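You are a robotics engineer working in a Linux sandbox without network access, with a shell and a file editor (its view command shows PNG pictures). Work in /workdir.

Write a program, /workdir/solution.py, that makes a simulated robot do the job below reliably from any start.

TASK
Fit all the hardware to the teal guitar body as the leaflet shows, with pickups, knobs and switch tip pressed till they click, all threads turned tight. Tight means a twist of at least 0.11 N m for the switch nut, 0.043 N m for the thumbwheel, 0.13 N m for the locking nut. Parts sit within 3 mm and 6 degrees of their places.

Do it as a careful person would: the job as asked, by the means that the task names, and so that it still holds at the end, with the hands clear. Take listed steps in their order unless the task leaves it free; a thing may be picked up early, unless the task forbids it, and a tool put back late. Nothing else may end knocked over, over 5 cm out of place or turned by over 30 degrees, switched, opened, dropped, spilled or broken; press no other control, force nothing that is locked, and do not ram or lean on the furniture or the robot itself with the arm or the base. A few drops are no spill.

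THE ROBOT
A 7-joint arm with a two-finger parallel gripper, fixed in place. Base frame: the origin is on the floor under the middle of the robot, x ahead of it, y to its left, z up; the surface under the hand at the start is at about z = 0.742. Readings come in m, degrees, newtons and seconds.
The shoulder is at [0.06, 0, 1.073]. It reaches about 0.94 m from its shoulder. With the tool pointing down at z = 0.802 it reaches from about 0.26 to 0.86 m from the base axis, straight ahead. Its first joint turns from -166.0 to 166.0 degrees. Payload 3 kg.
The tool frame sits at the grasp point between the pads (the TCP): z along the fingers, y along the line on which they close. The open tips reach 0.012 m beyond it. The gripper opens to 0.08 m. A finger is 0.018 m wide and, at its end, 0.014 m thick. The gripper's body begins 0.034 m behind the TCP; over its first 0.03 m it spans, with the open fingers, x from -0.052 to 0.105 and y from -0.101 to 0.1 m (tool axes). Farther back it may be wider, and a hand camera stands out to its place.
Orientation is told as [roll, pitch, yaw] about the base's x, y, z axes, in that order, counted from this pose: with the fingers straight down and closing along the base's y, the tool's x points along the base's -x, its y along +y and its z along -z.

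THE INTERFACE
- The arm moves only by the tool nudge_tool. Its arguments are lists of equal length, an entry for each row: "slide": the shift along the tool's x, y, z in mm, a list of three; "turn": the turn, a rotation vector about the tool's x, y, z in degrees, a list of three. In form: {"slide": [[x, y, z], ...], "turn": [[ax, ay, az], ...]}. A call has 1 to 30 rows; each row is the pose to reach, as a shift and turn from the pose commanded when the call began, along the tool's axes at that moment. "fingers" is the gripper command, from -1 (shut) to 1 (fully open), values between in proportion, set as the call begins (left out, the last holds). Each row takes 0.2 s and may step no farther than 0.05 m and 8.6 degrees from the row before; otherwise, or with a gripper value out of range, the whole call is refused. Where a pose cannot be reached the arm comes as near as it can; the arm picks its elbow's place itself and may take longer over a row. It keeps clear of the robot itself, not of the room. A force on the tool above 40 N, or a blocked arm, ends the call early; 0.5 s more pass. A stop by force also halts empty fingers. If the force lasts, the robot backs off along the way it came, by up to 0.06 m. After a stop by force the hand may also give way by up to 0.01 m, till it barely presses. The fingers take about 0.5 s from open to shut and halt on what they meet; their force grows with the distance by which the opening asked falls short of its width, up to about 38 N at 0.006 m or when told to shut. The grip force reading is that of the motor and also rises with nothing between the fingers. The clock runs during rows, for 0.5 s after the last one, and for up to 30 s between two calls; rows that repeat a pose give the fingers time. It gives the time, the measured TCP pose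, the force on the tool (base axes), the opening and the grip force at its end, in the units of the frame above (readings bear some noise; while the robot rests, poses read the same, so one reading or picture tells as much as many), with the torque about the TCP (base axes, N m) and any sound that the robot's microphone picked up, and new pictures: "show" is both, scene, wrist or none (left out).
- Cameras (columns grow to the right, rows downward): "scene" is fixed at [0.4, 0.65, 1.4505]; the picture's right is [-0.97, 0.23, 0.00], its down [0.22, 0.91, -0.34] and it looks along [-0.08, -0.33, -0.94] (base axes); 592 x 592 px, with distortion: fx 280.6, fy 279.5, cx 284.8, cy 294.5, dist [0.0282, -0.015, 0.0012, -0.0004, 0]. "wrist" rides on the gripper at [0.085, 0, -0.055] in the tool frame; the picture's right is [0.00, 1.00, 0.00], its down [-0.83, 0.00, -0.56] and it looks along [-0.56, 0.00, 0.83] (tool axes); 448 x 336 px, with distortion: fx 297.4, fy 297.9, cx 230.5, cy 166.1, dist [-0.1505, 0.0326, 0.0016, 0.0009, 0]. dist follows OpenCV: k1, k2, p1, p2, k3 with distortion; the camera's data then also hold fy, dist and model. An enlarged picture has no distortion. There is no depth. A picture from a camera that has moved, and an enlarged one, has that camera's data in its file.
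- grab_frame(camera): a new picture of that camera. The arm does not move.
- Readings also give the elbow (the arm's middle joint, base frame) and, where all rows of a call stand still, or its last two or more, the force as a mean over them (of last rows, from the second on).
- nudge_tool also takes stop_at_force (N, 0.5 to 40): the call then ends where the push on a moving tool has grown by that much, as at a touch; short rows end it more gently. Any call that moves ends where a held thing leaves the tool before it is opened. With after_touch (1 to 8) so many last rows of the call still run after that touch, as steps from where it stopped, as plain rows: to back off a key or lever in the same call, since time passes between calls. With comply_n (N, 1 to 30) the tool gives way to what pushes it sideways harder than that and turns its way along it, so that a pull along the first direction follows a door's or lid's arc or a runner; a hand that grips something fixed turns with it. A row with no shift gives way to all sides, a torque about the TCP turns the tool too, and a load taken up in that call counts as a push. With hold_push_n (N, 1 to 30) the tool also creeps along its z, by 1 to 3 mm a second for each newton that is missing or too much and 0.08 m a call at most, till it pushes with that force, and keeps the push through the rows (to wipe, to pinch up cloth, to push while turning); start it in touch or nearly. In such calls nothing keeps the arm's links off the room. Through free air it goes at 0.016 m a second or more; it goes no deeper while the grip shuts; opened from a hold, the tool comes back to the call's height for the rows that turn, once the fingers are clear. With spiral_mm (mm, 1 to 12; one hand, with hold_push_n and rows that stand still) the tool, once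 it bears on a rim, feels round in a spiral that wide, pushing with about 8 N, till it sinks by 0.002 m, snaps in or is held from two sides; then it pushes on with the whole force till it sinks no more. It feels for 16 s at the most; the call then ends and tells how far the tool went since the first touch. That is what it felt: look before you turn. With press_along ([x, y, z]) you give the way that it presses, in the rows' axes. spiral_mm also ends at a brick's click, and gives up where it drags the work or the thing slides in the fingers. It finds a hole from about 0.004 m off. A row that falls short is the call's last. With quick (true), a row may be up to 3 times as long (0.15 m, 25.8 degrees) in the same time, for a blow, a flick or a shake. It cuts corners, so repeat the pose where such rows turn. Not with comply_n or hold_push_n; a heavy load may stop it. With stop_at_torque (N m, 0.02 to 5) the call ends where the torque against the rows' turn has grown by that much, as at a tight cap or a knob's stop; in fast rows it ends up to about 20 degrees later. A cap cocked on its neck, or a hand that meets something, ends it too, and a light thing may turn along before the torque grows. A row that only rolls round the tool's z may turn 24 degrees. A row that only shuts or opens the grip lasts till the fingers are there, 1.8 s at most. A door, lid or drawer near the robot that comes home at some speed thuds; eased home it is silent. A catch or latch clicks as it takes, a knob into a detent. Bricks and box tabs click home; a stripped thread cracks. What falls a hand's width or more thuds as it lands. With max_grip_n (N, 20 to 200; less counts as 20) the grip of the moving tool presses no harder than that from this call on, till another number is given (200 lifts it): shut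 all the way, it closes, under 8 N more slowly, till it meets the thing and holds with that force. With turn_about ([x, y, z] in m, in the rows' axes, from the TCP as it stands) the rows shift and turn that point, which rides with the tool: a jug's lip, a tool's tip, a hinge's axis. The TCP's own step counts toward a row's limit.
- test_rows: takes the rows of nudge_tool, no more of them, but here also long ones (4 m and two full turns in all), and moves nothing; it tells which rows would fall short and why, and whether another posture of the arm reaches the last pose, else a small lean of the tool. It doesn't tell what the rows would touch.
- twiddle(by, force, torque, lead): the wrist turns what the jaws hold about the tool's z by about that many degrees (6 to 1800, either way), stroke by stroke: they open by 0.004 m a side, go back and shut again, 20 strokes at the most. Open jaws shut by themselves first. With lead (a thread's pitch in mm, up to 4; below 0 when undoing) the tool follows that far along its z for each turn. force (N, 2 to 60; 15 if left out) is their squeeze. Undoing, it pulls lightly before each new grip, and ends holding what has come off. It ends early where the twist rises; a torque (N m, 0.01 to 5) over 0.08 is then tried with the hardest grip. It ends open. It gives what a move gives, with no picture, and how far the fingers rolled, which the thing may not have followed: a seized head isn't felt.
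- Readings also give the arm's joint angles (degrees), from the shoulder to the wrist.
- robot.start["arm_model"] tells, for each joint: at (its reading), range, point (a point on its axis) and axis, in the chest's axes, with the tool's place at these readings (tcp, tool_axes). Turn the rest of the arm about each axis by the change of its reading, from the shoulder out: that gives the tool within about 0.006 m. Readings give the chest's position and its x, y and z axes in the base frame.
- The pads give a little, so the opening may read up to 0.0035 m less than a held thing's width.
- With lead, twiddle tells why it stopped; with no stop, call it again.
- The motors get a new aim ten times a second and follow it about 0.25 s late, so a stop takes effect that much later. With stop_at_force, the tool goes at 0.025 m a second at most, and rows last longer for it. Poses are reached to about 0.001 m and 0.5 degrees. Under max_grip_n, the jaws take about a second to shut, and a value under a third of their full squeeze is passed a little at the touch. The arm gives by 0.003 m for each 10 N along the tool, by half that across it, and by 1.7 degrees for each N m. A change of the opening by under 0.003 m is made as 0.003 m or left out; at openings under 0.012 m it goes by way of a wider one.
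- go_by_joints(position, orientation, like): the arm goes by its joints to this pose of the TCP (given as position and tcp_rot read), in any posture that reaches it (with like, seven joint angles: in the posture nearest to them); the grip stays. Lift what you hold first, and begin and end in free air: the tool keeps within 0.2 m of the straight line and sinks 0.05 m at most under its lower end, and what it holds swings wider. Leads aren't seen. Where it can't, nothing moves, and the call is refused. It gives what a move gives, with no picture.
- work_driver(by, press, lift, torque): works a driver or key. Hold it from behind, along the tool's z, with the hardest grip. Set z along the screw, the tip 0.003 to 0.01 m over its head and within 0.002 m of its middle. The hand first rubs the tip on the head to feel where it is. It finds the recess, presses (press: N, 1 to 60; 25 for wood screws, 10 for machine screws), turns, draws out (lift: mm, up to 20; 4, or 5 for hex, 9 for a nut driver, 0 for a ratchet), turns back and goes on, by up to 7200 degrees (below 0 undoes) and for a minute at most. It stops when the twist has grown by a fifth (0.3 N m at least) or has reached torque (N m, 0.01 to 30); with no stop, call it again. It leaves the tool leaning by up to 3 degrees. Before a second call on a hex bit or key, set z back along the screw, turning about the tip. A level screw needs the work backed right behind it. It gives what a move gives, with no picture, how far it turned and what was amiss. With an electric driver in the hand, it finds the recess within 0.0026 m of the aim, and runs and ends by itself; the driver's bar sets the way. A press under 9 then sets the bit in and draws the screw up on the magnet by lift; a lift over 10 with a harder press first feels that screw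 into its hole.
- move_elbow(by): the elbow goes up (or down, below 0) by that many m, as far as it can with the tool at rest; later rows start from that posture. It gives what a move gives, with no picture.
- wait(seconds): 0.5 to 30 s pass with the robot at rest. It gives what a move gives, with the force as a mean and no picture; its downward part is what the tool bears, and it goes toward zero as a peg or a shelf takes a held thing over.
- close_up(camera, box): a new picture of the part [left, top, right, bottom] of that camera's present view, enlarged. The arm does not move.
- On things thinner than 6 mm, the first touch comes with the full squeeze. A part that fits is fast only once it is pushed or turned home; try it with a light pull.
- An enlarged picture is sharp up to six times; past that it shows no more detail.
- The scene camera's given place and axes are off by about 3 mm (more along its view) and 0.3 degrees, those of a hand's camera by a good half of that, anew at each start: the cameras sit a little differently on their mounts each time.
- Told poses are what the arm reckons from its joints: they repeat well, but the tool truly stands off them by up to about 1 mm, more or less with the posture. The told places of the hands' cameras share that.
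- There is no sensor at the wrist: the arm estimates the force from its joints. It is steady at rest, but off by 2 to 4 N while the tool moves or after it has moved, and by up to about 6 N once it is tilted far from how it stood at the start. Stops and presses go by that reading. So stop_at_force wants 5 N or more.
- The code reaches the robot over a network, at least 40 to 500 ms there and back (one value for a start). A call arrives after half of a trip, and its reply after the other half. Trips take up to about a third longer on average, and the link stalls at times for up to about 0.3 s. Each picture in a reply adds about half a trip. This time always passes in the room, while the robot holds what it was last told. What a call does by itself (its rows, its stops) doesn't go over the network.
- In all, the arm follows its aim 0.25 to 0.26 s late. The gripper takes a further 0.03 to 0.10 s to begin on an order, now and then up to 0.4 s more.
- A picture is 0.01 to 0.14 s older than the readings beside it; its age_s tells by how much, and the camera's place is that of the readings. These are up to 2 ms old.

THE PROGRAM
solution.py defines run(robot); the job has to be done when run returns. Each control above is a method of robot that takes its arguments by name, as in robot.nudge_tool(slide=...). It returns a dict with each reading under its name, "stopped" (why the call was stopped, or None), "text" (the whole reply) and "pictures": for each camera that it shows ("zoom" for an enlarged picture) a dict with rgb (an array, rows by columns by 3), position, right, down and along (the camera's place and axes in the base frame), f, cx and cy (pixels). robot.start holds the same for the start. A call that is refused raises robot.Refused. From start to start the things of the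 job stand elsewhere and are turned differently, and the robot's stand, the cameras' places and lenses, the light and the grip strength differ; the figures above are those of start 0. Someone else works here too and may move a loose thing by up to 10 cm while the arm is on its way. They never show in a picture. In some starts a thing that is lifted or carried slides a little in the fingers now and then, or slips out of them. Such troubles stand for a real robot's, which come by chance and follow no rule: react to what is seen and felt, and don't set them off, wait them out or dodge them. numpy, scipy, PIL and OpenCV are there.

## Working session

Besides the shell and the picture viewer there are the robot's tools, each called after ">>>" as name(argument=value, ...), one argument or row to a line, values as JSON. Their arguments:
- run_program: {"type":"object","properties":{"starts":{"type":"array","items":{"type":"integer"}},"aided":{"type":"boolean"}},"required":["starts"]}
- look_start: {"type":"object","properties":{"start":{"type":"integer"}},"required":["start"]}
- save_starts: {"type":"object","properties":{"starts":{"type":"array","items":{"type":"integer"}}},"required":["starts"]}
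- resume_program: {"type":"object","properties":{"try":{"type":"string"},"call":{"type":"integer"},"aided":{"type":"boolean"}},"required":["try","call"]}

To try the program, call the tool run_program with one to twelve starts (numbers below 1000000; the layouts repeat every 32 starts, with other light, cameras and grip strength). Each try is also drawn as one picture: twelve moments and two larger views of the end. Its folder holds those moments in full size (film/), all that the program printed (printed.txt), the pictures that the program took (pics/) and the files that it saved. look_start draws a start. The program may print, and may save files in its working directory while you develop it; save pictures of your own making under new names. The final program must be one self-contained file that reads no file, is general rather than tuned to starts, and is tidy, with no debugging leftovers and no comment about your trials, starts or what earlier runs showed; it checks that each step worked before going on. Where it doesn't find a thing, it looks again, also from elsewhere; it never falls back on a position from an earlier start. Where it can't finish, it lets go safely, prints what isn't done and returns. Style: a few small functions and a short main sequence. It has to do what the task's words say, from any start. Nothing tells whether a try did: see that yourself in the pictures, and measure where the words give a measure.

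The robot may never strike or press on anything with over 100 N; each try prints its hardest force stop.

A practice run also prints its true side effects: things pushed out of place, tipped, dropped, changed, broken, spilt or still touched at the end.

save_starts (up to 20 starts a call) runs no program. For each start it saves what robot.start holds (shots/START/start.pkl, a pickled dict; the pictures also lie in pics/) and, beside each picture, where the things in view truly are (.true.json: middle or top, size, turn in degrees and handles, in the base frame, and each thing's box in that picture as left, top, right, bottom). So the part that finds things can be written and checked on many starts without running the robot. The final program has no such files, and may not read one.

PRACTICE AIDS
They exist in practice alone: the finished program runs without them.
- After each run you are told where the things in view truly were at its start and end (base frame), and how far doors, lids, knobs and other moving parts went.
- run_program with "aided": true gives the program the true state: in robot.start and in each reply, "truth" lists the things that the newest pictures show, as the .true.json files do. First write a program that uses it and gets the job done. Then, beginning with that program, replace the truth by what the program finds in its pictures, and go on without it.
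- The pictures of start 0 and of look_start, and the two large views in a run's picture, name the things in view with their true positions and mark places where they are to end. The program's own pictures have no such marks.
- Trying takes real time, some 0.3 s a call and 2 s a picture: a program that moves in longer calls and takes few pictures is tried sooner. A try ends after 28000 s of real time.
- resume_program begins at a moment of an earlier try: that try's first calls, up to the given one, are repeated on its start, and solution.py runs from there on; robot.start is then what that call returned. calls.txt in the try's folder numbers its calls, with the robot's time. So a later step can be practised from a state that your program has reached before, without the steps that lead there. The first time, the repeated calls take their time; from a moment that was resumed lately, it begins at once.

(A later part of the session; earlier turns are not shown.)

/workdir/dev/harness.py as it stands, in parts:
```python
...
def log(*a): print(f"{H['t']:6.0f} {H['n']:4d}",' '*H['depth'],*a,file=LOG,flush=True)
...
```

>>> run_program(
  starts=[0,1,2,4,6,13,14,30,9,5,23,33],
  aided=true,
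)

```text
start 0: the program ran to its end; ended at 972 s after 446 calls; force stops 0; side effects: none; picture: runs/016_start0/film.png
truly, at the start (base frame, m): small pickup ring middle [0.097, 0.592, 0.757], turned 45.0 degrees; large pickup ring middle [0.145, 0.64, 0.757], turned 45.0 degrees; switch washer middle [0.028, 0.588, 0.756], turned -45.0 degrees; bridge middle [0.706, 0.36, 0.751], turned -19.0 degrees; tailpiece middle [0.687, 0.257, 0.755], turned -135.0 degrees; spacer middle [0.47, 0.095, 0.745], turned 143.0 degrees; spacer middle [0.711, 0.288, 0.753], turned 55.0 degrees; neck pickup middle [0.189, 0.792, 0.76], turned 95.0 degrees; bridge pickup middle [0.194, 0.689, 0.761], turned 45.0 degrees; switch nut middle [0.065, 0.552, 0.758], turned -45.0 degrees; switch tip middle [0.015, 0.647, 0.745], turned 134.0 degrees; thumbwheel middle [0.554, 0.297, 0.758], turned -45.0 degrees; locking nut middle [0.578, 0.223, 0.755], turned -2.0 degrees; thumbwheel middle [0.519, 0.262, 0.758], turned -45.0 degrees; locking nut middle [0.554, 0.131, 0.755], turned 61.0 degrees; volume knob middle [0.512, 0.15, 0.755], turned 38.0 degrees
truly, at the end (base frame, m): small pickup ring middle [0.097, 0.592, 0.757], turned 45.0 degrees; large pickup ring middle [0.145, 0.64, 0.757], turned 45.0 degrees; switch washer middle [0.028, 0.588, 0.756], turned -45.0 degrees; bridge middle [0.406, 0.394, 0.798], turned -45.0 degrees; tailpiece middle [0.441, 0.359, 0.801], turned -45.0 degrees; spacer middle [0.412, 0.33, 0.789], turned -20.0 degrees; neck pickup middle [0.189, 0.792, 0.76], turned 95.0 degrees; bridge pickup middle [0.194, 0.689, 0.761], turned 45.0 degrees; switch nut middle [0.065, 0.552, 0.758], turned -45.0 degrees; switch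 tip middle [0.015, 0.647, 0.745], turned 134.0 degrees; thumbwheel middle [0.38, 0.368, 0.789], turned -124.0 degrees; locking nut middle [0.47, 0.388, 0.809], turned -13.0 degrees; thumbwheel middle [0.433, 0.42, 0.789], turned -133.0 degrees; locking nut middle [0.412, 0.33, 0.809], turned -39.0 degrees; volume knob middle [0.512, 0.15, 0.755], turned 38.0 degrees; tone knob middle [0.542, 0.198, 0.755], turned -45.0 degrees
All the hardware is fitted.
real 1506 cpu 56 robot 972 calls 446

start 1: the program ran to its end; ended at 1789 s after 768 calls; force stops 0; side effects: none; picture: runs/016_start1/film.png
truly, at the start (base frame, m): small pickup ring middle [0.133, 0.583, 0.757], turned 44.0 degrees; large pickup ring middle [0.182, 0.63, 0.757], turned 44.0 degrees; switch washer middle [0.064, 0.581, 0.756], turned -46.0 degrees; bridge middle [0.552, 0.026, 0.746], turned -157.0 degrees; tailpiece middle [0.622, 0.226, 0.762], turned 45.0 degrees; spacer middle [0.72, 0.31, 0.745], turned 83.0 degrees; spacer middle [0.677, 0.169, 0.745], turned -117.0 degrees; neck pickup middle [0.338, 0.739, 0.758], turned -13.0 degrees; bridge pickup middle [0.232, 0.679, 0.761], turned 44.0 degrees; switch nut middle [0.1, 0.543, 0.758], turned -46.0 degrees; switch tip middle [0.137, 0.704, 0.748], turned 156.0 degrees; thumbwheel middle [0.554, 0.226, 0.758], turned -45.0 degrees; locking nut middle [0.753, 0.341, 0.747], turned 138.0 degrees; thumbwheel middle [0.519, 0.191, 0.758], turned -45.0 degrees; locking nut middle [0.621, 0.133, 0.755], turned -128.0 degrees; volume knob middle [0.52, 0.125, 0.755], turned 114.0 degrees
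truly, at the end (base frame, m): small pickup ring middle [0.133, 0.583, 0.757], turned 44.0 degrees; large pickup ring middle [0.182, 0.63, 0.757], turned 44.0 degrees; switch washer middle [0.064, 0.581, 0.756], turned -46.0 degrees; bridge middle [0.544, 0.034, 0.746], turned 129.0 degrees; tailpiece middle [0.439, 0.288, 0.801], turned 135.0 degrees; spacer middle [0.677, 0.169, 0.745], turned -116.0 degrees; neck pickup middle [0.338, 0.739, 0.758], turned -13.0 degrees; bridge pickup middle [0.232, 0.679, 0.761], turned 44.0 degrees; switch nut middle [0.1, 0.543, 0.758], turned -46.0 degrees; switch tip middle [0.137, 0.704, 0.748], turned 156.0 degrees; thumbwheel middle [0.431, 0.349, 0.789], turned -126.0 degrees; locking nut middle [0.409, 0.26, 0.808], turned -175.0 degrees; thumbwheel middle [0.378, 0.297, 0.789], turned 25.0 degrees; locking nut middle [0.468, 0.317, 0.809], turned 12.0 degrees; volume knob middle [0.515, 0.13, 0.755], turned 112.0 degrees; tone knob middle [0.428, 0.052, 0.747], turned 135.0 degrees
All the hardware is fitted.
real 2492 cpu 111 robot 1789 calls 768

start 2: the program ran to its end; ended at 994 s after 448 calls; force stops 0; side effects: none; picture: runs/016_start2/film.png
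truly, at the start (base frame, m): small pickup ring middle [0.168, 0.521, 0.757], turned 45.0 degrees; large pickup ring middle [0.216, 0.569, 0.757], turned 45.0 degrees; switch washer middle [0.099, 0.518, 0.756], turned -45.0 degrees; bridge middle [0.698, 0.14, 0.756], turned -144.0 degrees; tailpiece middle [0.795, 0.281, 0.747], turned -138.0 degrees; spacer middle [0.641, 0.169, 0.753], turned 102.0 degrees; spacer middle [0.705, 0.156, 0.753], turned -100.0 degrees; neck pickup middle [0.257, 0.689, 0.761], turned 74.0 degrees; bridge pickup middle [0.355, 0.767, 0.753], turned 25.0 degrees; switch nut middle [0.136, 0.481, 0.758], turned -45.0 degrees; switch tip middle [0.035, 0.535, 0.745], turned -63.0 degrees; thumbwheel middle [0.625, 0.226, 0.758], turned -45.0 degrees; locking nut middle [0.633, 0.052, 0.749], turned 50.0 degrees; thumbwheel middle [0.59, 0.191, 0.758], turned -45.0 degrees; locking nut middle [0.783, 0.196, 0.748], turned 46.0 degrees; volume knob middle [0.489, 0.065, 0.747], turned -145.0 degrees
truly, at the end (base frame, m): small pickup ring middle [0.168, 0.521, 0.757], turned 45.0 degrees; large pickup ring middle [0.216, 0.569, 0.757], turned 45.0 degrees; switch washer middle [0.099, 0.518, 0.756], turned -45.0 degrees; bridge middle [0.476, 0.324, 0.798], turned 135.0 degrees; tailpiece middle [0.51, 0.29, 0.793], turned -45.0 degrees; spacer middle [0.713, 0.172, 0.753], turned -76.0 degrees; neck pickup middle [0.257, 0.689, 0.761], turned 74.0 degrees; bridge pickup middle [0.355, 0.767, 0.753], turned 25.0 degrees; switch nut middle [0.136, 0.481, 0.758], turned -45.0 degrees; switch tip middle [0.035, 0.535, 0.745], turned -63.0 degrees; thumbwheel middle [0.501, 0.35, 0.789], turned -126.0 degrees; thumbwheel middle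 [0.449, 0.298, 0.789], turned 24.0 degrees; locking nut middle [0.783, 0.196, 0.748], turned 46.0 degrees; tone knob middle [0.529, 0.103, 0.755], turned -44.0 degrees; volume knob middle [0.601, 0.132, 0.755], turned 158.0 degrees; tone knob middle [0.658, 0.211, 0.755], turned -135.0 degrees
All the hardware is fitted.
real 1343 cpu 124 robot 994 calls 448

start 4: the program ran to its end; ended at 560 s after 384 calls; force stops 0; side effects: none; picture: runs/016_start4/film.png
truly, at the start (base frame, m): small pickup ring middle [0.097, 0.592, 0.757], turned 45.0 degrees; large pickup ring middle [0.145, 0.64, 0.757], turned 45.0 degrees; bridge middle [0.697, 0.317, 0.754], turned -34.0 degrees; tailpiece middle [0.662, 0.213, 0.753], turned 69.0 degrees; spacer middle [0.711, 0.266, 0.747], turned 42.0 degrees; spacer middle [0.685, 0.399, 0.745], turned 169.0 degrees; neck pickup middle [0.277, 0.778, 0.757], turned -110.0 degrees; bridge pickup middle [0.128, 0.771, 0.753], turned -31.0 degrees; thumbwheel middle [0.554, 0.297, 0.758], turned -45.0 degrees; locking nut middle [0.584, 0.245, 0.755], turned 93.0 degrees; thumbwheel middle [0.519, 0.262, 0.758], turned -45.0 degrees; locking nut middle [0.549, 0.111, 0.747], turned -89.0 degrees; volume knob middle [0.528, 0.212, 0.755], turned -110.0 degrees; tone knob middle [0.422, 0.131, 0.747], turned 24.0 degrees; volume knob middle [0.491, 0.171, 0.755], turned 151.0 degrees; tone knob middle [0.602, 0.179, 0.755], turned 23.0 degrees
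truly, at the end (base frame, m): small pickup ring middle [0.097, 0.592, 0.757], turned 45.0 degrees; large pickup ring middle [0.145, 0.64, 0.757], turned 45.0 degrees; bridge middle [0.697, 0.317, 0.754], turned -34.0 degrees; tailpiece middle [0.662, 0.213, 0.753], turned 69.0 degrees; spacer middle [0.711, 0.266, 0.747], turned 42.0 degrees; spacer middle [0.685, 0.399, 0.745], turned 169.0 degrees; neck pickup middle [0.277, 0.778, 0.757], turned -110.0 degrees; bridge pickup middle [0.37, 0.432, 0.781], turned -45.0 degrees; switch tip middle [0.076, 0.482, 0.745], turned 122.0 degrees; thumbwheel middle [0.554, 0.297, 0.758], turned -45.0 degrees; locking nut middle [0.584, 0.245, 0.755], turned 93.0 degrees; thumbwheel middle [0.519, 0.262, 0.758], turned -45.0 degrees; locking nut middle [0.549, 0.111, 0.747], turned -89.0 degrees; volume knob middle [0.528, 0.212, 0.755], turned -110.0 degrees; tone knob middle [0.422, 0.131, 0.747], turned 24.0 degrees; volume knob middle [0.491, 0.171, 0.755], turned 151.0 degrees
All the hardware is fitted.
real 951 cpu 161 robot 560 calls 384

start 6: the program ran to its end; ended at 984 s after 553 calls; force stops 2, the hardest at 40 N; side effects: none; picture: runs/016_start6/film.png
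truly, at the start (base frame, m): small pickup ring middle [0.493, 0.375, 0.757], turned 4.0 degrees; large pickup ring middle [0.56, 0.38, 0.757], turned 4.0 degrees; switch washer middle [0.438, 0.418, 0.756], turned -86.0 degrees; bridge middle [0.697, -0.23, 0.761], turned 0.0 degrees; tailpiece middle [0.58, -0.286, 0.758], turned -90.0 degrees; spacer middle [0.572, -0.312, 0.745], turned -155.0 degrees; neck pickup middle [0.731, 0.353, 0.76], turned -82.0 degrees; bridge pickup middle [0.738, 0.413, 0.759], turned 99.0 degrees; switch nut middle [0.442, 0.366, 0.758], turned -86.0 degrees; switch tip middle [0.69, 0.455, 0.753], turned -42.0 degrees; thumbwheel middle [0.602, -0.182, 0.758], turned -90.0 degrees; locking nut middle [0.78, -0.232, 0.747], turned -65.0 degrees; thumbwheel middle [0.552, -0.182, 0.758], turned -90.0 degrees; locking nut middle [0.404, -0.216, 0.747], turned 93.0 degrees; volume knob middle [0.499, -0.2, 0.755], turned -90.0 degrees; tone knob middle [0.384, -0.266, 0.747], turned -16.0 degrees
truly, at the end (base frame, m): small pickup ring middle [0.517, 0.381, 0.755], turned 4.0 degrees; large pickup ring middle [0.553, 0.377, 0.758], turned 0.0 degrees; switch washer middle [0.441, 0.418, 0.756], turned -86.0 degrees; bridge middle [0.673, -0.227, 0.754], turned -164.0 degrees; tailpiece middle [0.581, -0.285, 0.758], turned -89.0 degrees; spacer middle [0.572, -0.312, 0.745], turned -155.0 degrees; spacer middle [0.603, -0.218, 0.753], turned -63.0 degrees; neck pickup middle [0.469, -0.01, 0.823], turned -92.0 degrees; bridge pickup middle [0.469, -0.012, 0.797], turned 89.0 degrees; switch nut middle [0.445, 0.366, 0.758], turned -86.0 degrees; thumbwheel middle [0.602, -0.182, 0.758], turned -90.0 degrees; locking nut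 middle [0.78, -0.232, 0.747], turned -65.0 degrees; thumbwheel middle [0.552, -0.182, 0.758], turned -90.0 degrees; locking nut middle [0.404, -0.216, 0.747], turned 93.0 degrees; volume knob middle [0.499, -0.2, 0.755], turned -90.0 degrees; tone knob middle [0.384, -0.266, 0.747], turned -16.0 degrees
solution.py:541: RuntimeWarning: invalid value encountered in divide
  self.edges = (total[..., 0] + 1j * total[..., 1]) / np.maximum(total[..., 2], min(len(groups), 2.5))
solution.py:548: RuntimeWarning: invalid value encountered in cast
  return [np.int16(np.maximum((edges * 1j ** (-k / 2)).real, -0.3) * 100) for k in range(8)]
All the hardware is fitted.
real 1228 cpu 149 robot 984 calls 553

start 13: the program ran to its end; ended at 348 s after 234 calls; force stops 1, the hardest at 40 N; side effects: none; picture: runs/016_start13/film.png
truly, at the start (base frame, m): small pickup ring middle [0.097, 0.592, 0.757], turned 45.0 degrees; large pickup ring middle [0.145, 0.64, 0.757], turned 45.0 degrees; bridge middle [0.58, 0.127, 0.752], turned -128.0 degrees; tailpiece middle [0.739, 0.324, 0.752], turned -56.0 degrees; spacer middle [0.455, 0.091, 0.745], turned 84.0 degrees; spacer middle [0.509, 0.092, 0.753], turned -20.0 degrees; neck pickup middle [0.184, 0.822, 0.753], turned 143.0 degrees; bridge pickup middle [0.277, 0.738, 0.761], turned 100.0 degrees; thumbwheel middle [0.554, 0.297, 0.758], turned -45.0 degrees; locking nut middle [0.648, 0.313, 0.755], turned -42.0 degrees; thumbwheel middle [0.519, 0.262, 0.758], turned -45.0 degrees; locking nut middle [0.711, 0.412, 0.747], turned 38.0 degrees; volume knob middle [0.404, 0.154, 0.747], turned -47.0 degrees; tone knob middle [0.573, 0.24, 0.755], turned -77.0 degrees; volume knob middle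 [0.497, 0.129, 0.755], turned -45.0 degrees; tone knob middle [0.616, 0.181, 0.752], turned 15.0 degrees
truly, at the end (base frame, m): small pickup ring middle [0.306, 0.495, 0.786], turned 135.0 degrees; large pickup ring middle [0.37, 0.432, 0.786], turned 135.0 degrees; bridge middle [0.58, 0.127, 0.752], turned -128.0 degrees; tailpiece middle [0.739, 0.324, 0.752], turned -56.0 degrees; spacer middle [0.455, 0.091, 0.745], turned 84.0 degrees; spacer middle [0.509, 0.092, 0.753], turned -20.0 degrees; neck pickup middle [0.306, 0.495, 0.781], turned 135.0 degrees; bridge pickup middle [0.37, 0.432, 0.781], turned 135.0 degrees; thumbwheel middle [0.554, 0.297, 0.758], turned -45.0 degrees; locking nut middle [0.648, 0.313, 0.755], turned -42.0 degrees; thumbwheel middle [0.519, 0.262, 0.758], turned -45.0 degrees; volume knob middle [0.404, 0.154, 0.747], turned -47.0 degrees; tone knob middle [0.573, 0.24, 0.755], turned -77.0 degrees; volume knob middle [0.497, 0.129, 0.755], turned -45.0 degrees; tone knob middle [0.616, 0.181, 0.752], turned 15.0 degrees; guitar body middle [0.359, 0.444, 0.777], turned -45.0 degrees
All the hardware is fitted.
real 564 cpu 33 robot 348 calls 234

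start 14: the program ran to its end; ended at 456 s after 295 calls; force stops 1, the hardest at 40 N; side effects: none; picture: runs/016_start14/film.png
truly, at the start (base frame, m): small pickup ring middle [0.081, 0.611, 0.757], turned 49.0 degrees; large pickup ring middle [0.126, 0.662, 0.757], turned 49.0 degrees; bridge middle [0.704, 0.377, 0.746], turned 164.0 degrees; tailpiece middle [0.631, 0.259, 0.759], turned 50.0 degrees; spacer middle [0.615, 0.334, 0.753], turned 146.0 degrees; spacer middle [0.574, 0.206, 0.753], turned 24.0 degrees; neck pickup middle [0.127, 0.745, 0.761], turned -125.0 degrees; bridge pickup middle [0.287, 0.836, 0.753], turned -105.0 degrees; switch tip middle [0.12, 0.563, 0.753], turned -40.0 degrees; thumbwheel middle [0.554, 0.297, 0.758], turned -45.0 degrees; locking nut middle [0.732, 0.329, 0.747], turned -119.0 degrees; thumbwheel middle [0.519, 0.262, 0.758], turned -45.0 degrees; locking nut middle [0.614, 0.175, 0.75], turned 146.0 degrees; volume knob middle [0.474, 0.093, 0.752], turned 136.0 degrees; tone knob middle [0.413, 0.137, 0.747], turned 36.0 degrees; volume knob middle [0.564, 0.131, 0.753], turned 60.0 degrees
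truly, at the end (base frame, m): small pickup ring middle [0.307, 0.496, 0.786], turned -45.0 degrees; large pickup ring middle [0.37, 0.432, 0.786], turned -45.0 degrees; switch washer middle [0.015, 0.607, 0.756], turned -35.0 degrees; bridge middle [0.704, 0.377, 0.746], turned 164.0 degrees; tailpiece middle [0.631, 0.259, 0.759], turned 50.0 degrees; spacer middle [0.615, 0.334, 0.753], turned 146.0 degrees; spacer middle [0.574, 0.206, 0.753], turned 24.0 degrees; neck pickup middle [0.306, 0.496, 0.781], turned 135.0 degrees; bridge pickup middle [0.294, 0.871, 0.753], turned -95.0 degrees; switch tip middle [0.118, 0.562, 0.753], turned -132.0 degrees; thumbwheel middle [0.554, 0.297, 0.758], turned -45.0 degrees; locking nut middle [0.732, 0.329, 0.747], turned -119.0 degrees; thumbwheel middle [0.519, 0.262, 0.758], turned -45.0 degrees; locking nut middle [0.614, 0.175, 0.75], turned 146.0 degrees; volume knob middle [0.474, 0.093, 0.752], turned 136.0 degrees; tone knob middle [0.413, 0.137, 0.747], turned 36.0 degrees
All the hardware is fitted.
real 698 cpu 46 robot 456 calls 295

start 30: the program ran to its end; ended at 666 s after 394 calls; force stops 0; side effects: none; picture: runs/016_start30/film.png
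truly, at the start (base frame, m): small pickup ring middle [0.026, 0.592, 0.757], turned 45.0 degrees; large pickup ring middle [0.074, 0.64, 0.757], turned 45.0 degrees; switch washer middle [-0.042, 0.588, 0.756], turned -45.0 degrees; bridge middle [0.666, 0.284, 0.746], turned 152.0 degrees; tailpiece middle [0.581, 0.199, 0.753], turned 10.0 degrees; neck pickup middle [0.094, 0.802, 0.757], turned -129.0 degrees; bridge pickup middle [0.227, 0.806, 0.753], turned 35.0 degrees; locking nut middle [0.511, 0.252, 0.755], turned -102.0 degrees; locking nut middle [0.47, 0.194, 0.755], turned -24.0 degrees; volume knob middle [0.506, 0.165, 0.755], turned 96.0 degrees; tone knob middle [0.432, 0.165, 0.755], turned -177.0 degrees; volume knob middle [0.431, 0.095, 0.755], turned -99.0 degrees; tone knob middle [0.48, 0.119, 0.753], turned -67.0 degrees; parts board middle [0.083, 0.648, 0.749], turned -45.0 degrees; guitar body middle [0.289, 0.444, 0.777], turned -45.0 degrees; leaflet middle [0.462, 0.618, 0.882], turned -45.0 degrees
truly, at the end (base frame, m): small pickup ring middle [0.052, 0.608, 0.755], turned 44.0 degrees; large pickup ring middle [0.091, 0.638, 0.757], turned 55.0 degrees; switch washer middle [-0.032, 0.596, 0.756], turned -45.0 degrees; bridge middle [0.666, 0.284, 0.746], turned 152.0 degrees; tailpiece middle [0.581, 0.199, 0.753], turned 10.0 degrees; neck pickup middle [0.235, 0.496, 0.789], turned 135.0 degrees; bridge pickup middle [0.298, 0.432, 0.781], turned -45.0 degrees; thumbwheel middle [0.484, 0.297, 0.758], turned -45.0 degrees; locking nut middle [0.511, 0.252, 0.755], turned -102.0 degrees; thumbwheel middle [0.448, 0.262, 0.758], turned -45.0 degrees; locking nut middle [0.47, 0.194, 0.755], turned -24.0 degrees;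 volume knob middle [0.506, 0.165, 0.755], turned 96.0 degrees; tone knob middle [0.432, 0.165, 0.755], turned -177.0 degrees; volume knob middle [0.431, 0.095, 0.755], turned -99.0 degrees; tone knob middle [0.48, 0.119, 0.753], turned -67.0 degrees; guitar body middle [0.288, 0.444, 0.777], turned -45.0 degrees
All the hardware is fitted.
real 923 cpu 79 robot 666 calls 394

start 9: the program ran to its end; ended at 911 s after 574 calls; force stops 0; side effects: none; picture: runs/016_start9/film.png
truly, at the start (base frame, m): small pickup ring middle [0.124, 0.593, 0.757], turned 39.0 degrees; large pickup ring middle [0.177, 0.635, 0.757], turned 39.0 degrees; switch washer middle [0.055, 0.597, 0.756], turned -51.0 degrees; bridge middle [0.655, 0.26, 0.761], turned 45.0 degrees; tailpiece middle [0.622, 0.226, 0.762], turned 45.0 degrees; spacer middle [0.6, 0.089, 0.745], turned -58.0 degrees; spacer middle [0.576, 0.14, 0.753], turned -74.0 degrees; neck pickup middle [0.26, 0.666, 0.761], turned -61.0 degrees; bridge pickup middle [0.222, 0.759, 0.761], turned 130.0 degrees; thumbwheel middle [0.554, 0.226, 0.758], turned -45.0 degrees; locking nut middle [0.649, 0.141, 0.747], turned -9.0 degrees; thumbwheel middle [0.519, 0.191, 0.758], turned -45.0 degrees; locking nut middle [0.556, 0.107, 0.755], turned 15.0 degrees; volume knob middle [0.494, 0.141, 0.755], turned -45.0 degrees; tone knob middle [0.427, 0.049, 0.747], turned -22.0 degrees; volume knob middle [0.508, 0.074, 0.755], turned -24.0 degrees
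truly, at the end (base frame, m): small pickup ring middle [0.124, 0.593, 0.757], turned 39.0 degrees; large pickup ring middle [0.177, 0.635, 0.757], turned 39.0 degrees; switch washer middle [0.205, 0.399, 0.785], turned -91.0 degrees; bridge middle [0.655, 0.26, 0.761], turned 45.0 degrees; tailpiece middle [0.622, 0.226, 0.762], turned 45.0 degrees; spacer middle [0.6, 0.089, 0.745], turned -58.0 degrees; spacer middle [0.576, 0.14, 0.753], turned -74.0 degrees; neck pickup middle [0.26, 0.666, 0.761], turned -61.0 degrees; bridge pickup middle [0.222, 0.759, 0.761], turned 130.0 degrees; switch nut middle [0.205, 0.4, 0.789], turned -58.0 degrees; switch tip middle [0.34, 0.269, 0.789], turned 128.0 degrees; thumbwheel middle [0.554, 0.226, 0.758], turned -45.0 degrees; locking nut middle [0.649, 0.141, 0.747], turned -9.0 degrees; thumbwheel middle [0.519, 0.191, 0.758], turned -45.0 degrees; locking nut middle [0.556, 0.107, 0.755], turned 15.0 degrees; volume knob middle [0.516, 0.375, 0.794], turned -19.0 degrees
solution.py:541: RuntimeWarning: invalid value encountered in divide
  self.edges = (total[..., 0] + 1j * total[..., 1]) / np.maximum(total[..., 2], min(len(groups), 2.5))
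solution.py:548: RuntimeWarning: invalid value encountered in cast
  return [np.int16(np.maximum((edges * 1j ** (-k / 2)).real, -0.3) * 100) for k in range(8)]
All the hardware is fitted.
real 1427 cpu 120 robot 911 calls 574

start 5: the program ran to its end; ended at 741 s after 363 calls; force stops 0; side effects: none; picture: runs/016_start5/film.png
truly, at the start (base frame, m): small pickup ring middle [0.097, 0.521, 0.757], turned 45.0 degrees; large pickup ring middle [0.145, 0.569, 0.757], turned 45.0 degrees; bridge middle [0.719, 0.25, 0.752], turned 166.0 degrees; tailpiece middle [0.637, 0.196, 0.762], turned 28.0 degrees; spacer middle [0.8, 0.329, 0.745], turned -81.0 degrees; neck pickup middle [0.231, 0.778, 0.753], turned 96.0 degrees; bridge pickup middle [0.308, 0.748, 0.753], turned 120.0 degrees; switch tip middle [0.327, 0.693, 0.745], turned 126.0 degrees; locking nut middle [0.548, 0.146, 0.755], turned 129.0 degrees; thumbwheel middle [0.519, 0.191, 0.758], turned -45.0 degrees; locking nut middle [0.587, 0.123, 0.755], turned -45.0 degrees; volume knob middle [0.494, 0.141, 0.755], turned -45.0 degrees; tone knob middle [0.474, 0.089, 0.755], turned 56.0 degrees; volume knob middle [0.409, 0.079, 0.747], turned -134.0 degrees; tone knob middle [0.521, 0.017, 0.753], turned 52.0 degrees; guitar body middle [0.36, 0.373, 0.777], turned -45.0 degrees
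truly, at the end (base frame, m): small pickup ring middle [0.123, 0.566, 0.759], turned 56.0 degrees; large pickup ring middle [0.136, 0.567, 0.754], turned 45.0 degrees; bridge middle [0.719, 0.25, 0.752], turned 166.0 degrees; tailpiece middle [0.637, 0.196, 0.762], turned 28.0 degrees; spacer middle [0.8, 0.329, 0.745], turned -81.0 degrees; neck pickup middle [0.306, 0.425, 0.781], turned -45.0 degrees; bridge pickup middle [0.37, 0.361, 0.781], turned 135.0 degrees; switch tip middle [0.327, 0.693, 0.745], turned 126.0 degrees; thumbwheel middle [0.554, 0.226, 0.758], turned -45.0 degrees; locking nut middle [0.548, 0.146, 0.755], turned 129.0 degrees; thumbwheel middle [0.519, 0.191, 0.758], turned -45.0 degrees; locking nut middle [0.587, 0.123, 0.755], turned -45.0 degrees; volume knob middle [0.494, 0.141, 0.755], turned -45.0 degrees; tone knob middle [0.474, 0.089, 0.755], turned 56.0 degrees; volume knob middle [0.409, 0.079, 0.747], turned -134.0 degrees; tone knob middle [0.521, 0.017, 0.753], turned 52.0 degrees
All the hardware is fitted.
real 933 cpu 92 robot 741 calls 363

start 23: the program ran to its end; ended at 1199 s after 760 calls; force stops 1, the hardest at 44 N; side effects: none; picture: runs/016_start23/film.png
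truly, at the start (base frame, m): small pickup ring middle [0.127, 0.579, 0.757], turned 44.0 degrees; large pickup ring middle [0.176, 0.626, 0.757], turned 44.0 degrees; bridge middle [0.744, 0.336, 0.75], turned 136.0 degrees; tailpiece middle [0.658, 0.262, 0.762], turned 45.0 degrees; spacer middle [0.481, 0.078, 0.745], turned 175.0 degrees; neck pickup middle [0.358, 0.776, 0.753], turned 131.0 degrees; bridge pickup middle [0.227, 0.675, 0.761], turned 44.0 degrees; switch nut middle [0.094, 0.54, 0.758], turned -46.0 degrees; switch tip middle [0.108, 0.449, 0.745], turned -22.0 degrees; locking nut middle [0.518, 0.119, 0.755], turned 46.0 degrees; locking nut middle [0.728, 0.24, 0.755], turned 43.0 degrees; volume knob middle [0.615, 0.101, 0.752], turned -154.0 degrees; tone knob middle [0.573, 0.069, 0.753], turned 16.0 degrees; volume knob middle [0.518, 0.038, 0.747], turned -22.0 degrees; tone knob middle [0.573, 0.162, 0.755], turned -144.0 degrees; parts board middle [0.185, 0.635, 0.749], turned -46.0 degrees
truly, at the end (base frame, m): small pickup ring middle [0.127, 0.579, 0.757], turned 44.0 degrees; large pickup ring middle [0.176, 0.626, 0.757], turned 44.0 degrees; switch washer middle [0.241, 0.436, 0.785], turned -28.0 degrees; bridge middle [0.744, 0.336, 0.746], turned 136.0 degrees; tailpiece middle [0.657, 0.261, 0.762], turned 45.0 degrees; neck pickup middle [0.358, 0.776, 0.753], turned 131.0 degrees; bridge pickup middle [0.227, 0.675, 0.761], turned 44.0 degrees; switch nut middle [0.241, 0.436, 0.789], turned -56.0 degrees; thumbwheel middle [0.589, 0.261, 0.758], turned -45.0 degrees; thumbwheel middle [0.554, 0.226, 0.758], turned -45.0 degrees; locking nut middle [0.727, 0.239, 0.755], turned 43.0 degrees; volume knob middle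 [0.615, 0.101, 0.752], turned -154.0 degrees; tone knob middle [0.375, 0.286, 0.808], turned 152.0 degrees; volume knob middle [0.464, 0.462, 0.794], turned 40.0 degrees; tone knob middle [0.512, 0.445, 0.794], turned -84.0 degrees; guitar body middle [0.394, 0.408, 0.777], turned -45.0 degrees
solution.py:541: RuntimeWarning: invalid value encountered in divide
  self.edges = (total[..., 0] + 1j * total[..., 1]) / np.maximum(total[..., 2], min(len(groups), 2.5))
solution.py:548: RuntimeWarning: invalid value encountered in cast
  return [np.int16(np.maximum((edges * 1j ** (-k / 2)).real, -0.3) * 100) for k in range(8)]
All the hardware is fitted.
real 1806 cpu 108 robot 1199 calls 760

start 33: the program ran to its end; ended at 707 s after 466 calls; force stops 0; side effects: none; picture: runs/016_start33/film.png
truly, at the start (base frame, m): small pickup ring middle [0.133, 0.583, 0.757], turned 44.0 degrees; large pickup ring middle [0.182, 0.63, 0.757], turned 44.0 degrees; switch washer middle [0.064, 0.581, 0.756], turned -46.0 degrees; bridge middle [0.552, 0.026, 0.746], turned -157.0 degrees; tailpiece middle [0.622, 0.226, 0.762], turned 45.0 degrees; spacer middle [0.72, 0.31, 0.745], turned 83.0 degrees; neck pickup middle [0.338, 0.739, 0.758], turned -13.0 degrees; bridge pickup middle [0.232, 0.679, 0.761], turned 44.0 degrees; thumbwheel middle [0.554, 0.226, 0.758], turned -45.0 degrees; locking nut middle [0.753, 0.341, 0.747], turned 138.0 degrees; thumbwheel middle [0.519, 0.191, 0.758], turned -45.0 degrees; locking nut middle [0.621, 0.133, 0.755], turned -128.0 degrees; volume knob middle [0.52, 0.125, 0.755], turned 114.0 degrees; tone knob middle [0.428, 0.052, 0.747], turned 135.0 degrees; volume knob middle [0.59, 0.1, 0.755],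 turned 17.0 degrees; tone knob middle [0.588, 0.192, 0.755], turned -178.0 degrees
truly, at the end (base frame, m): small pickup ring middle [0.133, 0.583, 0.757], turned 44.0 degrees; large pickup ring middle [0.182, 0.63, 0.757], turned 44.0 degrees; switch washer middle [0.206, 0.401, 0.785], turned -55.0 degrees; bridge middle [0.552, 0.026, 0.746], turned -157.0 degrees; tailpiece middle [0.622, 0.226, 0.762], turned 45.0 degrees; spacer middle [0.72, 0.31, 0.745], turned 83.0 degrees; spacer middle [0.677, 0.169, 0.745], turned -117.0 degrees; neck pickup middle [0.338, 0.739, 0.758], turned -13.0 degrees; bridge pickup middle [0.232, 0.679, 0.761], turned 44.0 degrees; switch nut middle [0.206, 0.401, 0.789], turned -48.0 degrees; switch tip middle [0.328, 0.242, 0.789], turned -48.0 degrees; thumbwheel middle [0.554, 0.226, 0.758], turned -45.0 degrees; thumbwheel middle [0.519, 0.191, 0.758], turned -45.0 degrees; locking nut middle [0.621, 0.133, 0.755], turned -128.0 degrees; volume knob middle [0.516, 0.375, 0.794], turned 115.0 degrees; tone knob middle [0.53, 0.323, 0.794], turned 57.0 degrees
solution.py:541: RuntimeWarning: invalid value encountered in divide
  self.edges = (total[..., 0] + 1j * total[..., 1]) / np.maximum(total[..., 2], min(len(groups), 2.5))
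solution.py:548: RuntimeWarning: invalid value encountered in cast
  return [np.int16(np.maximum((edges * 1j ** (-k / 2)).real, -0.3) * 100) for k in range(8)]
All the hardware is fitted.
real 1137 cpu 87 robot 707 calls 466
```

```bash
cd /workdir; cut -c1-215 runs/016_start0/log.txt | grep -v "survey -" | head -48
```

```text
     0    0  /workdir/runs/016_start0 2
     0    0  steps [0, 1, 2, 3, 4, 5, 6, 7]
     0    0  find_body 
     6    3   calibrate -> [2.9 1.6 0.3] [0.74]
    13    7  find_body -> [358.5 441.7 782.5] tilt 0 yaw -45 support 0.90 cast [-4.  1. 11.] shoulder [  99.4 -523.8  290.5]
    13    7  survey [320 -55]
    31   27  survey [320 165]
    56   47  survey [-320  165]
    81   67  survey [-320  -55]
   104   87  assemble ==== thumbwheel (66, 37, 0)
   119   91   measure_seat -> (66, 37, 0) off [0.4 0.  0.7] yaw 0.0 [0.57]
   126   95   inspect -> thumbwheel True score 0.56 [0.72, 0.72, 0.59] [240.9 -15.5 -25.3] tilt 0 yaw -87 [thumbwheel err [ 0.4 -1.1 -0.8] tilt 0 yaw -0]
   126   95   plan_grasp -> lean 0 yaw 179 open 26 [0. 0. 9.] axis [0. 0. 0.] depths [0.  0.  3.1] reach -259
   135  100   pick -> True w 17.8 part at [240.7 -16.2   9.7] tilt 1 yaw -87
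   140  102   measure_load -> [-0.4 -0.   8.8] axis [-2.7 -0.   0. ] was [-0.1 -0.   9.3] w 17.8 [0.65, 0.65, 0.65, 0.18, 0.26] [thumbwheel err [-0.3 -0.7 -0.6] tilt 3 yaw -89]
   145  105   stop nudge_tool stopped in row 9: the force on the tool changed by as much as was aske F [-1.1 -0.3  0.3] at [65.7 36.5 18.7]
   145  105   lower -> True w 17.8 part at [66.1 36.8  9.9] tilt 0 yaw -175 place [66.4 37.   0.7]
   146  106   screw from 9.5
   250  131    twiddle time_s: 249.6 | position: [0.432, 0.4201, 0.798] | tcp_rot: [-0.2, -0.3, 112.5] | ft_force: [0.2, 0.0, 1.2] | mean force: [0.04, 0.0, 1.37] | wrist_torque: [-0.03, 0.05, -0.09] | grip_width: 0
   250  131   screw -> True
   257  136   inspect -> thumbwheel True score 0.49 [0.63, 0.63, 0.52] [66.7 36.4  6. ] tilt 1 yaw 1 [thumbwheel err [-0.  -0.7 -0.5] tilt 0 yaw -88]
   257  136   finish -> True
   257  136  assemble -> cpu 29 real 483
   257  136  assemble ==== thumbwheel (66, -37, 0)
   263  140   measure_seat -> (66, -37, 0) off [ 0.4 -0.5  0.7] yaw -0.0 [0.55]
   270  144   inspect -> thumbwheel True score 0.55 [0.7, 0.7, 0.58] [240.9  34.  -25.6] tilt 1 yaw -58 [thumbwheel err [ 0.2 -1.1 -1. ] tilt 0 yaw -0]
   270  144   plan_grasp -> lean 1 yaw 170 open 26 [-3. -0.  9.] axis [0. 0. 0.] depths [ 0.  0. 27.] reach -211
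   280  149   pick -> True w 17.8 part at [240.5  33.8   9.6] tilt 0 yaw -58
   284  151   measure_load -> [-2.6 -0.   8.2] axis [ 0.9 -0.1  0. ] was [-2.6  0.   8.6] w 17.8 [0.65, 0.65, 0.65, 0.22, 0.23] [thumbwheel err [-0.2 -1.3 -1. ] tilt 1 yaw -79]
   290  154   stop nudge_tool stopped in row 9: the force on the tool changed by as much as was aske F [-0.7 -0.1  1.5] at [ 66.2 -40.3  18.4]
   290  154   lower -> True w 17.5 part at [ 66.1 -37.7  10.2] tilt 0 yaw -137 place [ 66.4 -37.5   0.7]
   291  155   screw from 9.5
   386  180    twiddle time_s: 386.1 | position: [0.3798, 0.3683, 0.798] | tcp_rot: [0.1, 0.1, 30.6] | ft_force: [-0.3, -0.2, 0.5] | mean force: [-0.37, -0.1, 0.38] | wrist_torque: [-0.08, 0.02, -0.08] | grip_width:
   386  180   screw -> True
   393  185   inspect -> thumbwheel True score 0.49 [0.63, 0.63, 0.51] [ 66.8 -37.8   5.9] tilt 0 yaw 6 [thumbwheel err [ 0.3 -1.4 -0.6] tilt 0 yaw -79]
   393  185   finish -> True
   393  185  assemble -> cpu 31 real 667
   393  185  assemble ==== spacer (115, 41, 0)
   400  189   measure_seat -> (115, 41, 0) off [ 1.2 -1.   0.4] yaw -0.0 [0.46]
   406  193   inspect -> spacer True score 0.67 [0.75, 0.75, 0.67] [ 323.1 -167.9  -38.2] tilt 0 yaw 9 [spacer err [-0.4 -0.5 -0.7] tilt 0 yaw -172]
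   406  193   plan_grasp -> lean 8 yaw 102 open 22 [-3.  -0.  10.2] axis [-0. -8.  0.] depths [ 0.  31.9 39.1] reach -342
   427  198   pick -> True w 13.8 part at [ 322.4 -168.3   -3.8] tilt 0 yaw 9
   427  198   set_down 
   434  201    measure_load -> [-4.1 -0.  10.4] axis [ 0.3 -8.2  0. ] was [-3.9  0.  10.5] w 13.8 [0.57, 0.58, 0.57, 0.29, 0.27] [spacer err [-0.3 -0.9 -1.2] tilt 2 yaw -1]
   438  203    stop nudge_tool stopped in row 7: the force on the tool changed by as much as was aske F [-0.4  0.2  1.3] at [ 72.4 -97.2  16.9]
   449  209   inspect -> spacer True score 0.68 [0.79, 0.79, 0.69] [  73.1 -100.5    5.8] tilt 0 yaw 178 [spacer err [ 0.4 -1.1 -0.7] tilt 0 yaw -1]
   449  209   plan_grasp -> lean 0 yaw 92 open 22 [-0.  0.  9.] axis [-0. -0.  0.] depths [0. 0. 0.] reach -367
   456  214   pick -> True w 14.0 part at [  72.7 -100.6   40.6] tilt 1 yaw 178
```

```bash
cd /workdir; cat > dev/lg.py <<'E'
# lg.py RUN START [regex to begin at] [lines] : compact view of a log
import sys,re
L=open(f'/workdir/runs/{sys.argv[1]}_start{sys.argv[2]}/log.txt').read().splitlines()
pat=sys.argv[3] if len(sys.argv)>3 else '===='; n=int(sys.argv[4]) if len(sys.argv)>4 else 40
k=[i for i,l in enumerate(L) if re.search(pat,l)][0]; out=[]
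for l in L[k:]:
    if re.search(r'survey ->|assemble ->|twiddle|finish -> True|screw from',l): continue
    l=re.sub(r'^ *\d+ +(\d+) +',r'\1 ',l); l=re.sub(r'stop nudge_tool stopped in row \d+: the force on the tool changed by as much as was aske F \[[^]]*\]','touch',l)
    l=re.sub(r'\[(0\.\d+,? ?)+\]','',l) if 'inspect' in l or 'measure_load' in l else l
    l=re.sub(r'-0\.(?=[ \]])','0',l); l=re.sub(r'\.(?=[ \]])','',l); l=re.sub(r' +',' ',l).replace('[ ','[').replace(' ]',']').replace(' ->','').replace('measure_','').replace('plan_grasp','plan').replace(' part at','')
    l=re.sub(r' yaw -?\d+','',l) if not re.search('ring|pickup|bridge|tail|plan',l) else l
    out.append(l[:190])
print('\n'.join(out[:n]))
E
for s in 0 1 2 4 6 13 14 30 9 5 23 33; do echo "$s: $(grep -h 'calibrate ->\|find_body ->' runs/016_start$s/log.txt | sed 's/.*calibrate ->//; s/.*find_body ->//; s/shoulder.*//; s/tilt 0//' | tr '\n' ' ' | tr -s ' ') | $(grep 'TROUBLE' runs/016_start$s/log.txt | grep assemble | awk '{print $2}' | tr '\n' ' ') missed $(grep -c MISSED runs/016_start$s/log.txt)"; done; python3 dev/lg.py 016 1 "==== spacer" 75
```

```text
0:  [2.9 1.6 0.3] [0.74] [358.5 441.7 782.5] yaw -45 support 0.90 cast [-4. 1. 11.]  |  missed 0
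1:  [ 1.3 -1.3 -1.3] [0.65] [359.1 372.3 782.6] yaw -45 support 0.68 cast [2. 0. 0.]  | 223 370 767  missed 0
2:  [-0.2 0.8 -0.3] [0.68] [429. 371.5 782.4] yaw -45 support 0.74 cast [-2. 3. 5.]  | 218 314 320  missed 1
4:  [ 0.2 0.9 -0.4] [0.73] [359.7 442.9 783.5] yaw -45 support 0.85 cast [ 6. -0. -1.]  | 235 285 383  missed 121
6:  [ 0.7 -0.9 1.4] [0.74] [567.8 59.7 783.9] yaw -90 support 0.83 cast [ 1. 1. -6.]  | 194 352 452 552  missed 2
13:  [-4. -0.7 5.8] [0.75] [359. 442.3 783.2] yaw -45 support 0.86 cast [-0. 1. 9.]  |  missed 1
14:  [ 1.7 -0.4 0.4] [0.75] [359. 442.7 783. ] yaw -45 support 0.78 cast [-10. 1. 5.]  | 117  missed 0
30:  [-0. -0.7 -1.3] [0.76] [288.9 442.1 783.8] yaw -45 support 0.88 cast [-7. -0. 4.]  | 204 304 393  missed 3
9:  [ 0. -0.3 -0.2] [0.66] [360.5 372.3 783.2] yaw -45 support 0.62 cast [ 1. 0. -6.]  | 360  missed 13
5:  [ 0.8 0.8 -0.9] [0.7] [359.6 372.4 783.7] yaw -45 support 0.81 cast [ 4. 2. -19.]  | 264 362  missed 1
23:  [-1. -1.3 2.9] [0.71] [394.2 406.7 782.5] yaw -45 support 0.80 cast [ 1. 1. -3.]  | 457 507 759  missed 0
33:  [ 0.3 -0.2 -1.2] [0.73] [359.2 372.8 784.7] yaw -45 support 0.87 cast [-4. -0. 10.]  | 324  missed 3
185 assemble ==== spacer (115, 41, 0)
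189 seat (115, 41, 0) off [0.2 -0.9 0.9].0 [0.36]
193 inspect spacer True score 0.57 [299 212 -38.1] tilt 0 [spacer err [0.1 0.4 -0.5] tilt 0]
193 plan lean 0 yaw 133 open 22 [0 0 10.2] axis [0 0 0] depths [0 10.9 11] reach -61
198 pick True w 14.2 [299.1 212 -3.1] tilt 0
200 load [-0.1 0 10.3] axis [-0.5 0.7 0] was [-0.1 0 10.9] w 14.2 [spacer err [0 0 -0.3] tilt 0]
203 stop nudge_tool stopped in row 17: the force on the tool changed by as much as was ask F [0.9 -0.5 1.8] at [114.8 40.3 16.5]
203 lower True w 14.2 [114.9 40.5 6.2] tilt 0 place [115.2 40.1 0.9]
209 inspect spacer True score 0.46 [114.9 40.1 6.1] tilt 0 [spacer err [0.3 0.6 -0.4] tilt 0]
209 assemble ==== spacer (115, -41, 0)
219 seat (115, -41, 0) off [0.1 -0.8 1.2].0 [0.32]
223 inspect spacer True score 0.47 [368.2 81.2 -38] tilt 0 [spacer err [-0.2 -0.4 -0.4] tilt 0]
223 plan TROUBLE it lies where the hand cannot take it
223 pick TROUBLE it lies where the hand cannot take it
223 assemble TROUBLE it lies where the hand cannot take it
223 assemble ==== tailpiece (115, 41, 0)
227 inspect tailpiece True score 0.51 [289.8 83.2 -19.5] tilt 3 yaw 90 [tailpiece err [0.6 0.3 1.1] tilt 0 yaw 90]
227 plan lean 3 yaw 180 open 25 [0 0 7] axis [0 0 0] depths [0 0 21.1] reach -174
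232 pick True w 17.5 [289.6 83.3 15.2] tilt 3
234 load [0.2 0 7.3] axis [2.1 0.3 0] was [-0.1 0 7.4] w 17.5 [tailpiece err [0.4 -0.3 0] tilt 2 yaw 0]
237 stop nudge_tool stopped in row 12: the force on the tool changed by as much as was ask F [-1 -2.1 3.6] at [115.4 -1 26.5]
237 lower True w 17.5 [115.1 -1.1 19.2] tilt 0 place [115.1 -0.8 1.1]
243 inspect tailpiece True score 0.47 [115.3 -1.4 14.7] tilt 7 yaw 180 [tailpiece err tilt 7 yaw -1]
243 finish False
247 inspect tailpiece True score 0.48 [115.3 -1.5 14.6] tilt 7 yaw 180 [tailpiece err tilt 7 yaw -1]
247 plan lean 7 yaw 90 open 25 [0 0 7] axis [0 0 0] depths [0 0 0] reach -338
252 pick True w 17.5 [115.8 -2 49.4] tilt 7
254 load [0.5 0 6.5] axis [3.2 0.4 0] was [-0.2 0 7.4] w 17.5 [tailpiece err [0.6 -1.2 1.4] tilt 3 yaw 0]
257 touch at [115.4 -0.1 34.9]
258 touch at [115.4 -0.3 34.8]
260 load [0.7 0 6.2] axis [3.6 0.9 0] was [0.5 0 6.5] w 17.5 [tailpiece err [0.7 -1.3 1.2] tilt 1 yaw 0]
263 touch at [116.1 -1 33.3]
264 touch at [115.8 -1 25.8]
264 lower True w 17.5 [115.3 -1.7 19.6] tilt 0 place [115.1 -0.8 1.1]
270 inspect tailpiece True score 0.44 [115.5 -1.4 14.7] tilt 7 yaw -180 [tailpiece err [0.1 -0.6 0.3] tilt 6 yaw 0]
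270 finish False
274 inspect tailpiece True score 0.42 [115.3 -1.4 14.9] tilt 7 yaw -180 [tailpiece err [-0.1 -0.6 0.4] tilt 6 yaw 0]
274 plan lean 7 yaw 90 open 25 [0 0 7] axis [0 0 0] depths [0 0 0] reach -336
279 pick True w 17.5 [114.7 -0.7 50.1] tilt 7
281 load [0.4 0 6.2] axis [3 0.7 0] was [-0.7 0 7.2] w 17.5 [tailpiece err [0.6 -1.1 0.9] tilt 2 yaw 0]
284 stop nudge_tool stopped in row 13: the force on the tool changed by as much as was ask F [0.2 -2.1 2.1] at [115.8 -0.9 25.7]
284 lower True w 17.5 [115.4 -1.3 19.5] tilt 0 place [115.1 -0.8 1.1]
290 inspect tailpiece True score 0.45 [115.5 -1.4 15.1] tilt 7 yaw 0 [tailpiece err [0.1 -0.5 -0.3] tilt 6 yaw 0]
290 finish False
294 inspect tailpiece True score 0.42 [115.5 -1.4 15] tilt 7 yaw 0 [tailpiece err [0.1 -0.6 -0.4] tilt 6 yaw 0]
294 plan lean 7 yaw 90 open 25 [0 0 7] axis [0 0 0] depths [0 0 0] reach -336
299 pick True w 17.5 [115.2 -1 50.4] tilt 7
301 load [1 0.1 5] axis [2.3 1 0] was [-0.5 0 6.3] w 17.5 [tailpiece err [0.2 -1.3 1.6] tilt 3 yaw 0]
304 touch at [115.6 -0.5 34.3]
305 touch at [115.5 -0.4 33.9]
307 load [-0.3 0.2 3.5] axis [5.7 -3.5 0] was [1 0.1 5] w 17.5 [tailpiece err [-0.2 -0.6 3] tilt 1 yaw 0]
307 lower False w 17.5 [115.2 1.4 48.4] tilt 6 place [115.1 -0.8 1.1]
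307 set_down 
309 load [-0.4 0.2 4.4] axis [2.7 -2.1 0] was [-0.3 0.2 3.5] w 17.5 [tailpiece err [0.9 -0.3 2.4] tilt 4 yaw 177]
311 touch at [71.7 -99.8 17.8]
317 inspect tailpiece True score 0.45 [73.9 -100.5 9] tilt 3 yaw 176 [tailpiece err [0.8 -0.6 0.6] tilt 0 yaw 176]
317 plan lean 3 yaw 86 open 25 [0 0 7] axis [0 0 0] depths [0 0 0] reach -417
322 pick True w 17.5 [73.9 -100.8 44] tilt 3
324 load [0.9 0 6.1] axis [2.9 0.6 0] was [0 0 7.1] w 17.5 [tailpiece err [0.5 -0.8 1] tilt 2 yaw -180]
327 touch at [115.3 0.1 34.4]
328 touch at [115.3 -0.1 34.3]
330 load [1.2 0 5.8] axis [3.3 1.2 0] was [0.9 0 6.1] w 17.5 [tailpiece err [0.1 -1.4 1.4] tilt 1 yaw 179]
333 touch at [116 0.2 34.7]
334 touch at [116.2 -0.1 34.6]
336 load [1.2 0 5.8] axis [3.4 1.5 0] was [1.2 0 5.8] w 17.5 [tailpiece err [0.6 -1 0.7] tilt 1 yaw -180]
339 touch at [114.8 1.3 44.2]
341 load [1.3 0 5.7] axis [3.1 1.8 0] was [1.2 0 5.8] w 17.5 [tailpiece err [0.1 -1.9 1.4] tilt 2 yaw -180]
344 lower True w 17.5 [115.4 -1.6 19.5] tilt 0 place [115.1 -0.8 1.1]
350 inspect tailpiece True score 0.45 [115.3 -1.5 14.8] tilt 7 yaw 0 [tailpiece err tilt 7 yaw -180]
350 finish False
354 inspect tailpiece True score 0.45 [115.3 -1.4 14.9] tilt 7 yaw 0 [tailpiece err tilt 7 yaw -180]
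354 plan lean 7 yaw 90 open 25 [0 0 7] axis [0 0 0] depths [0 0 0] reach -337
359 pick True w 17.5 [115.1 -2.1 50.1] tilt 7
361 load [0.3 0.1 6.2] axis [1.8 0.3 0] was [0 0 6.7] w 17.5 [tailpiece err [0.1 -0.4 0.6] tilt 2 yaw -180]
364 lower True w 17.5 [115.2 -0.8 19.1] tilt 0 place [115.1 -0.8 1.1]
```

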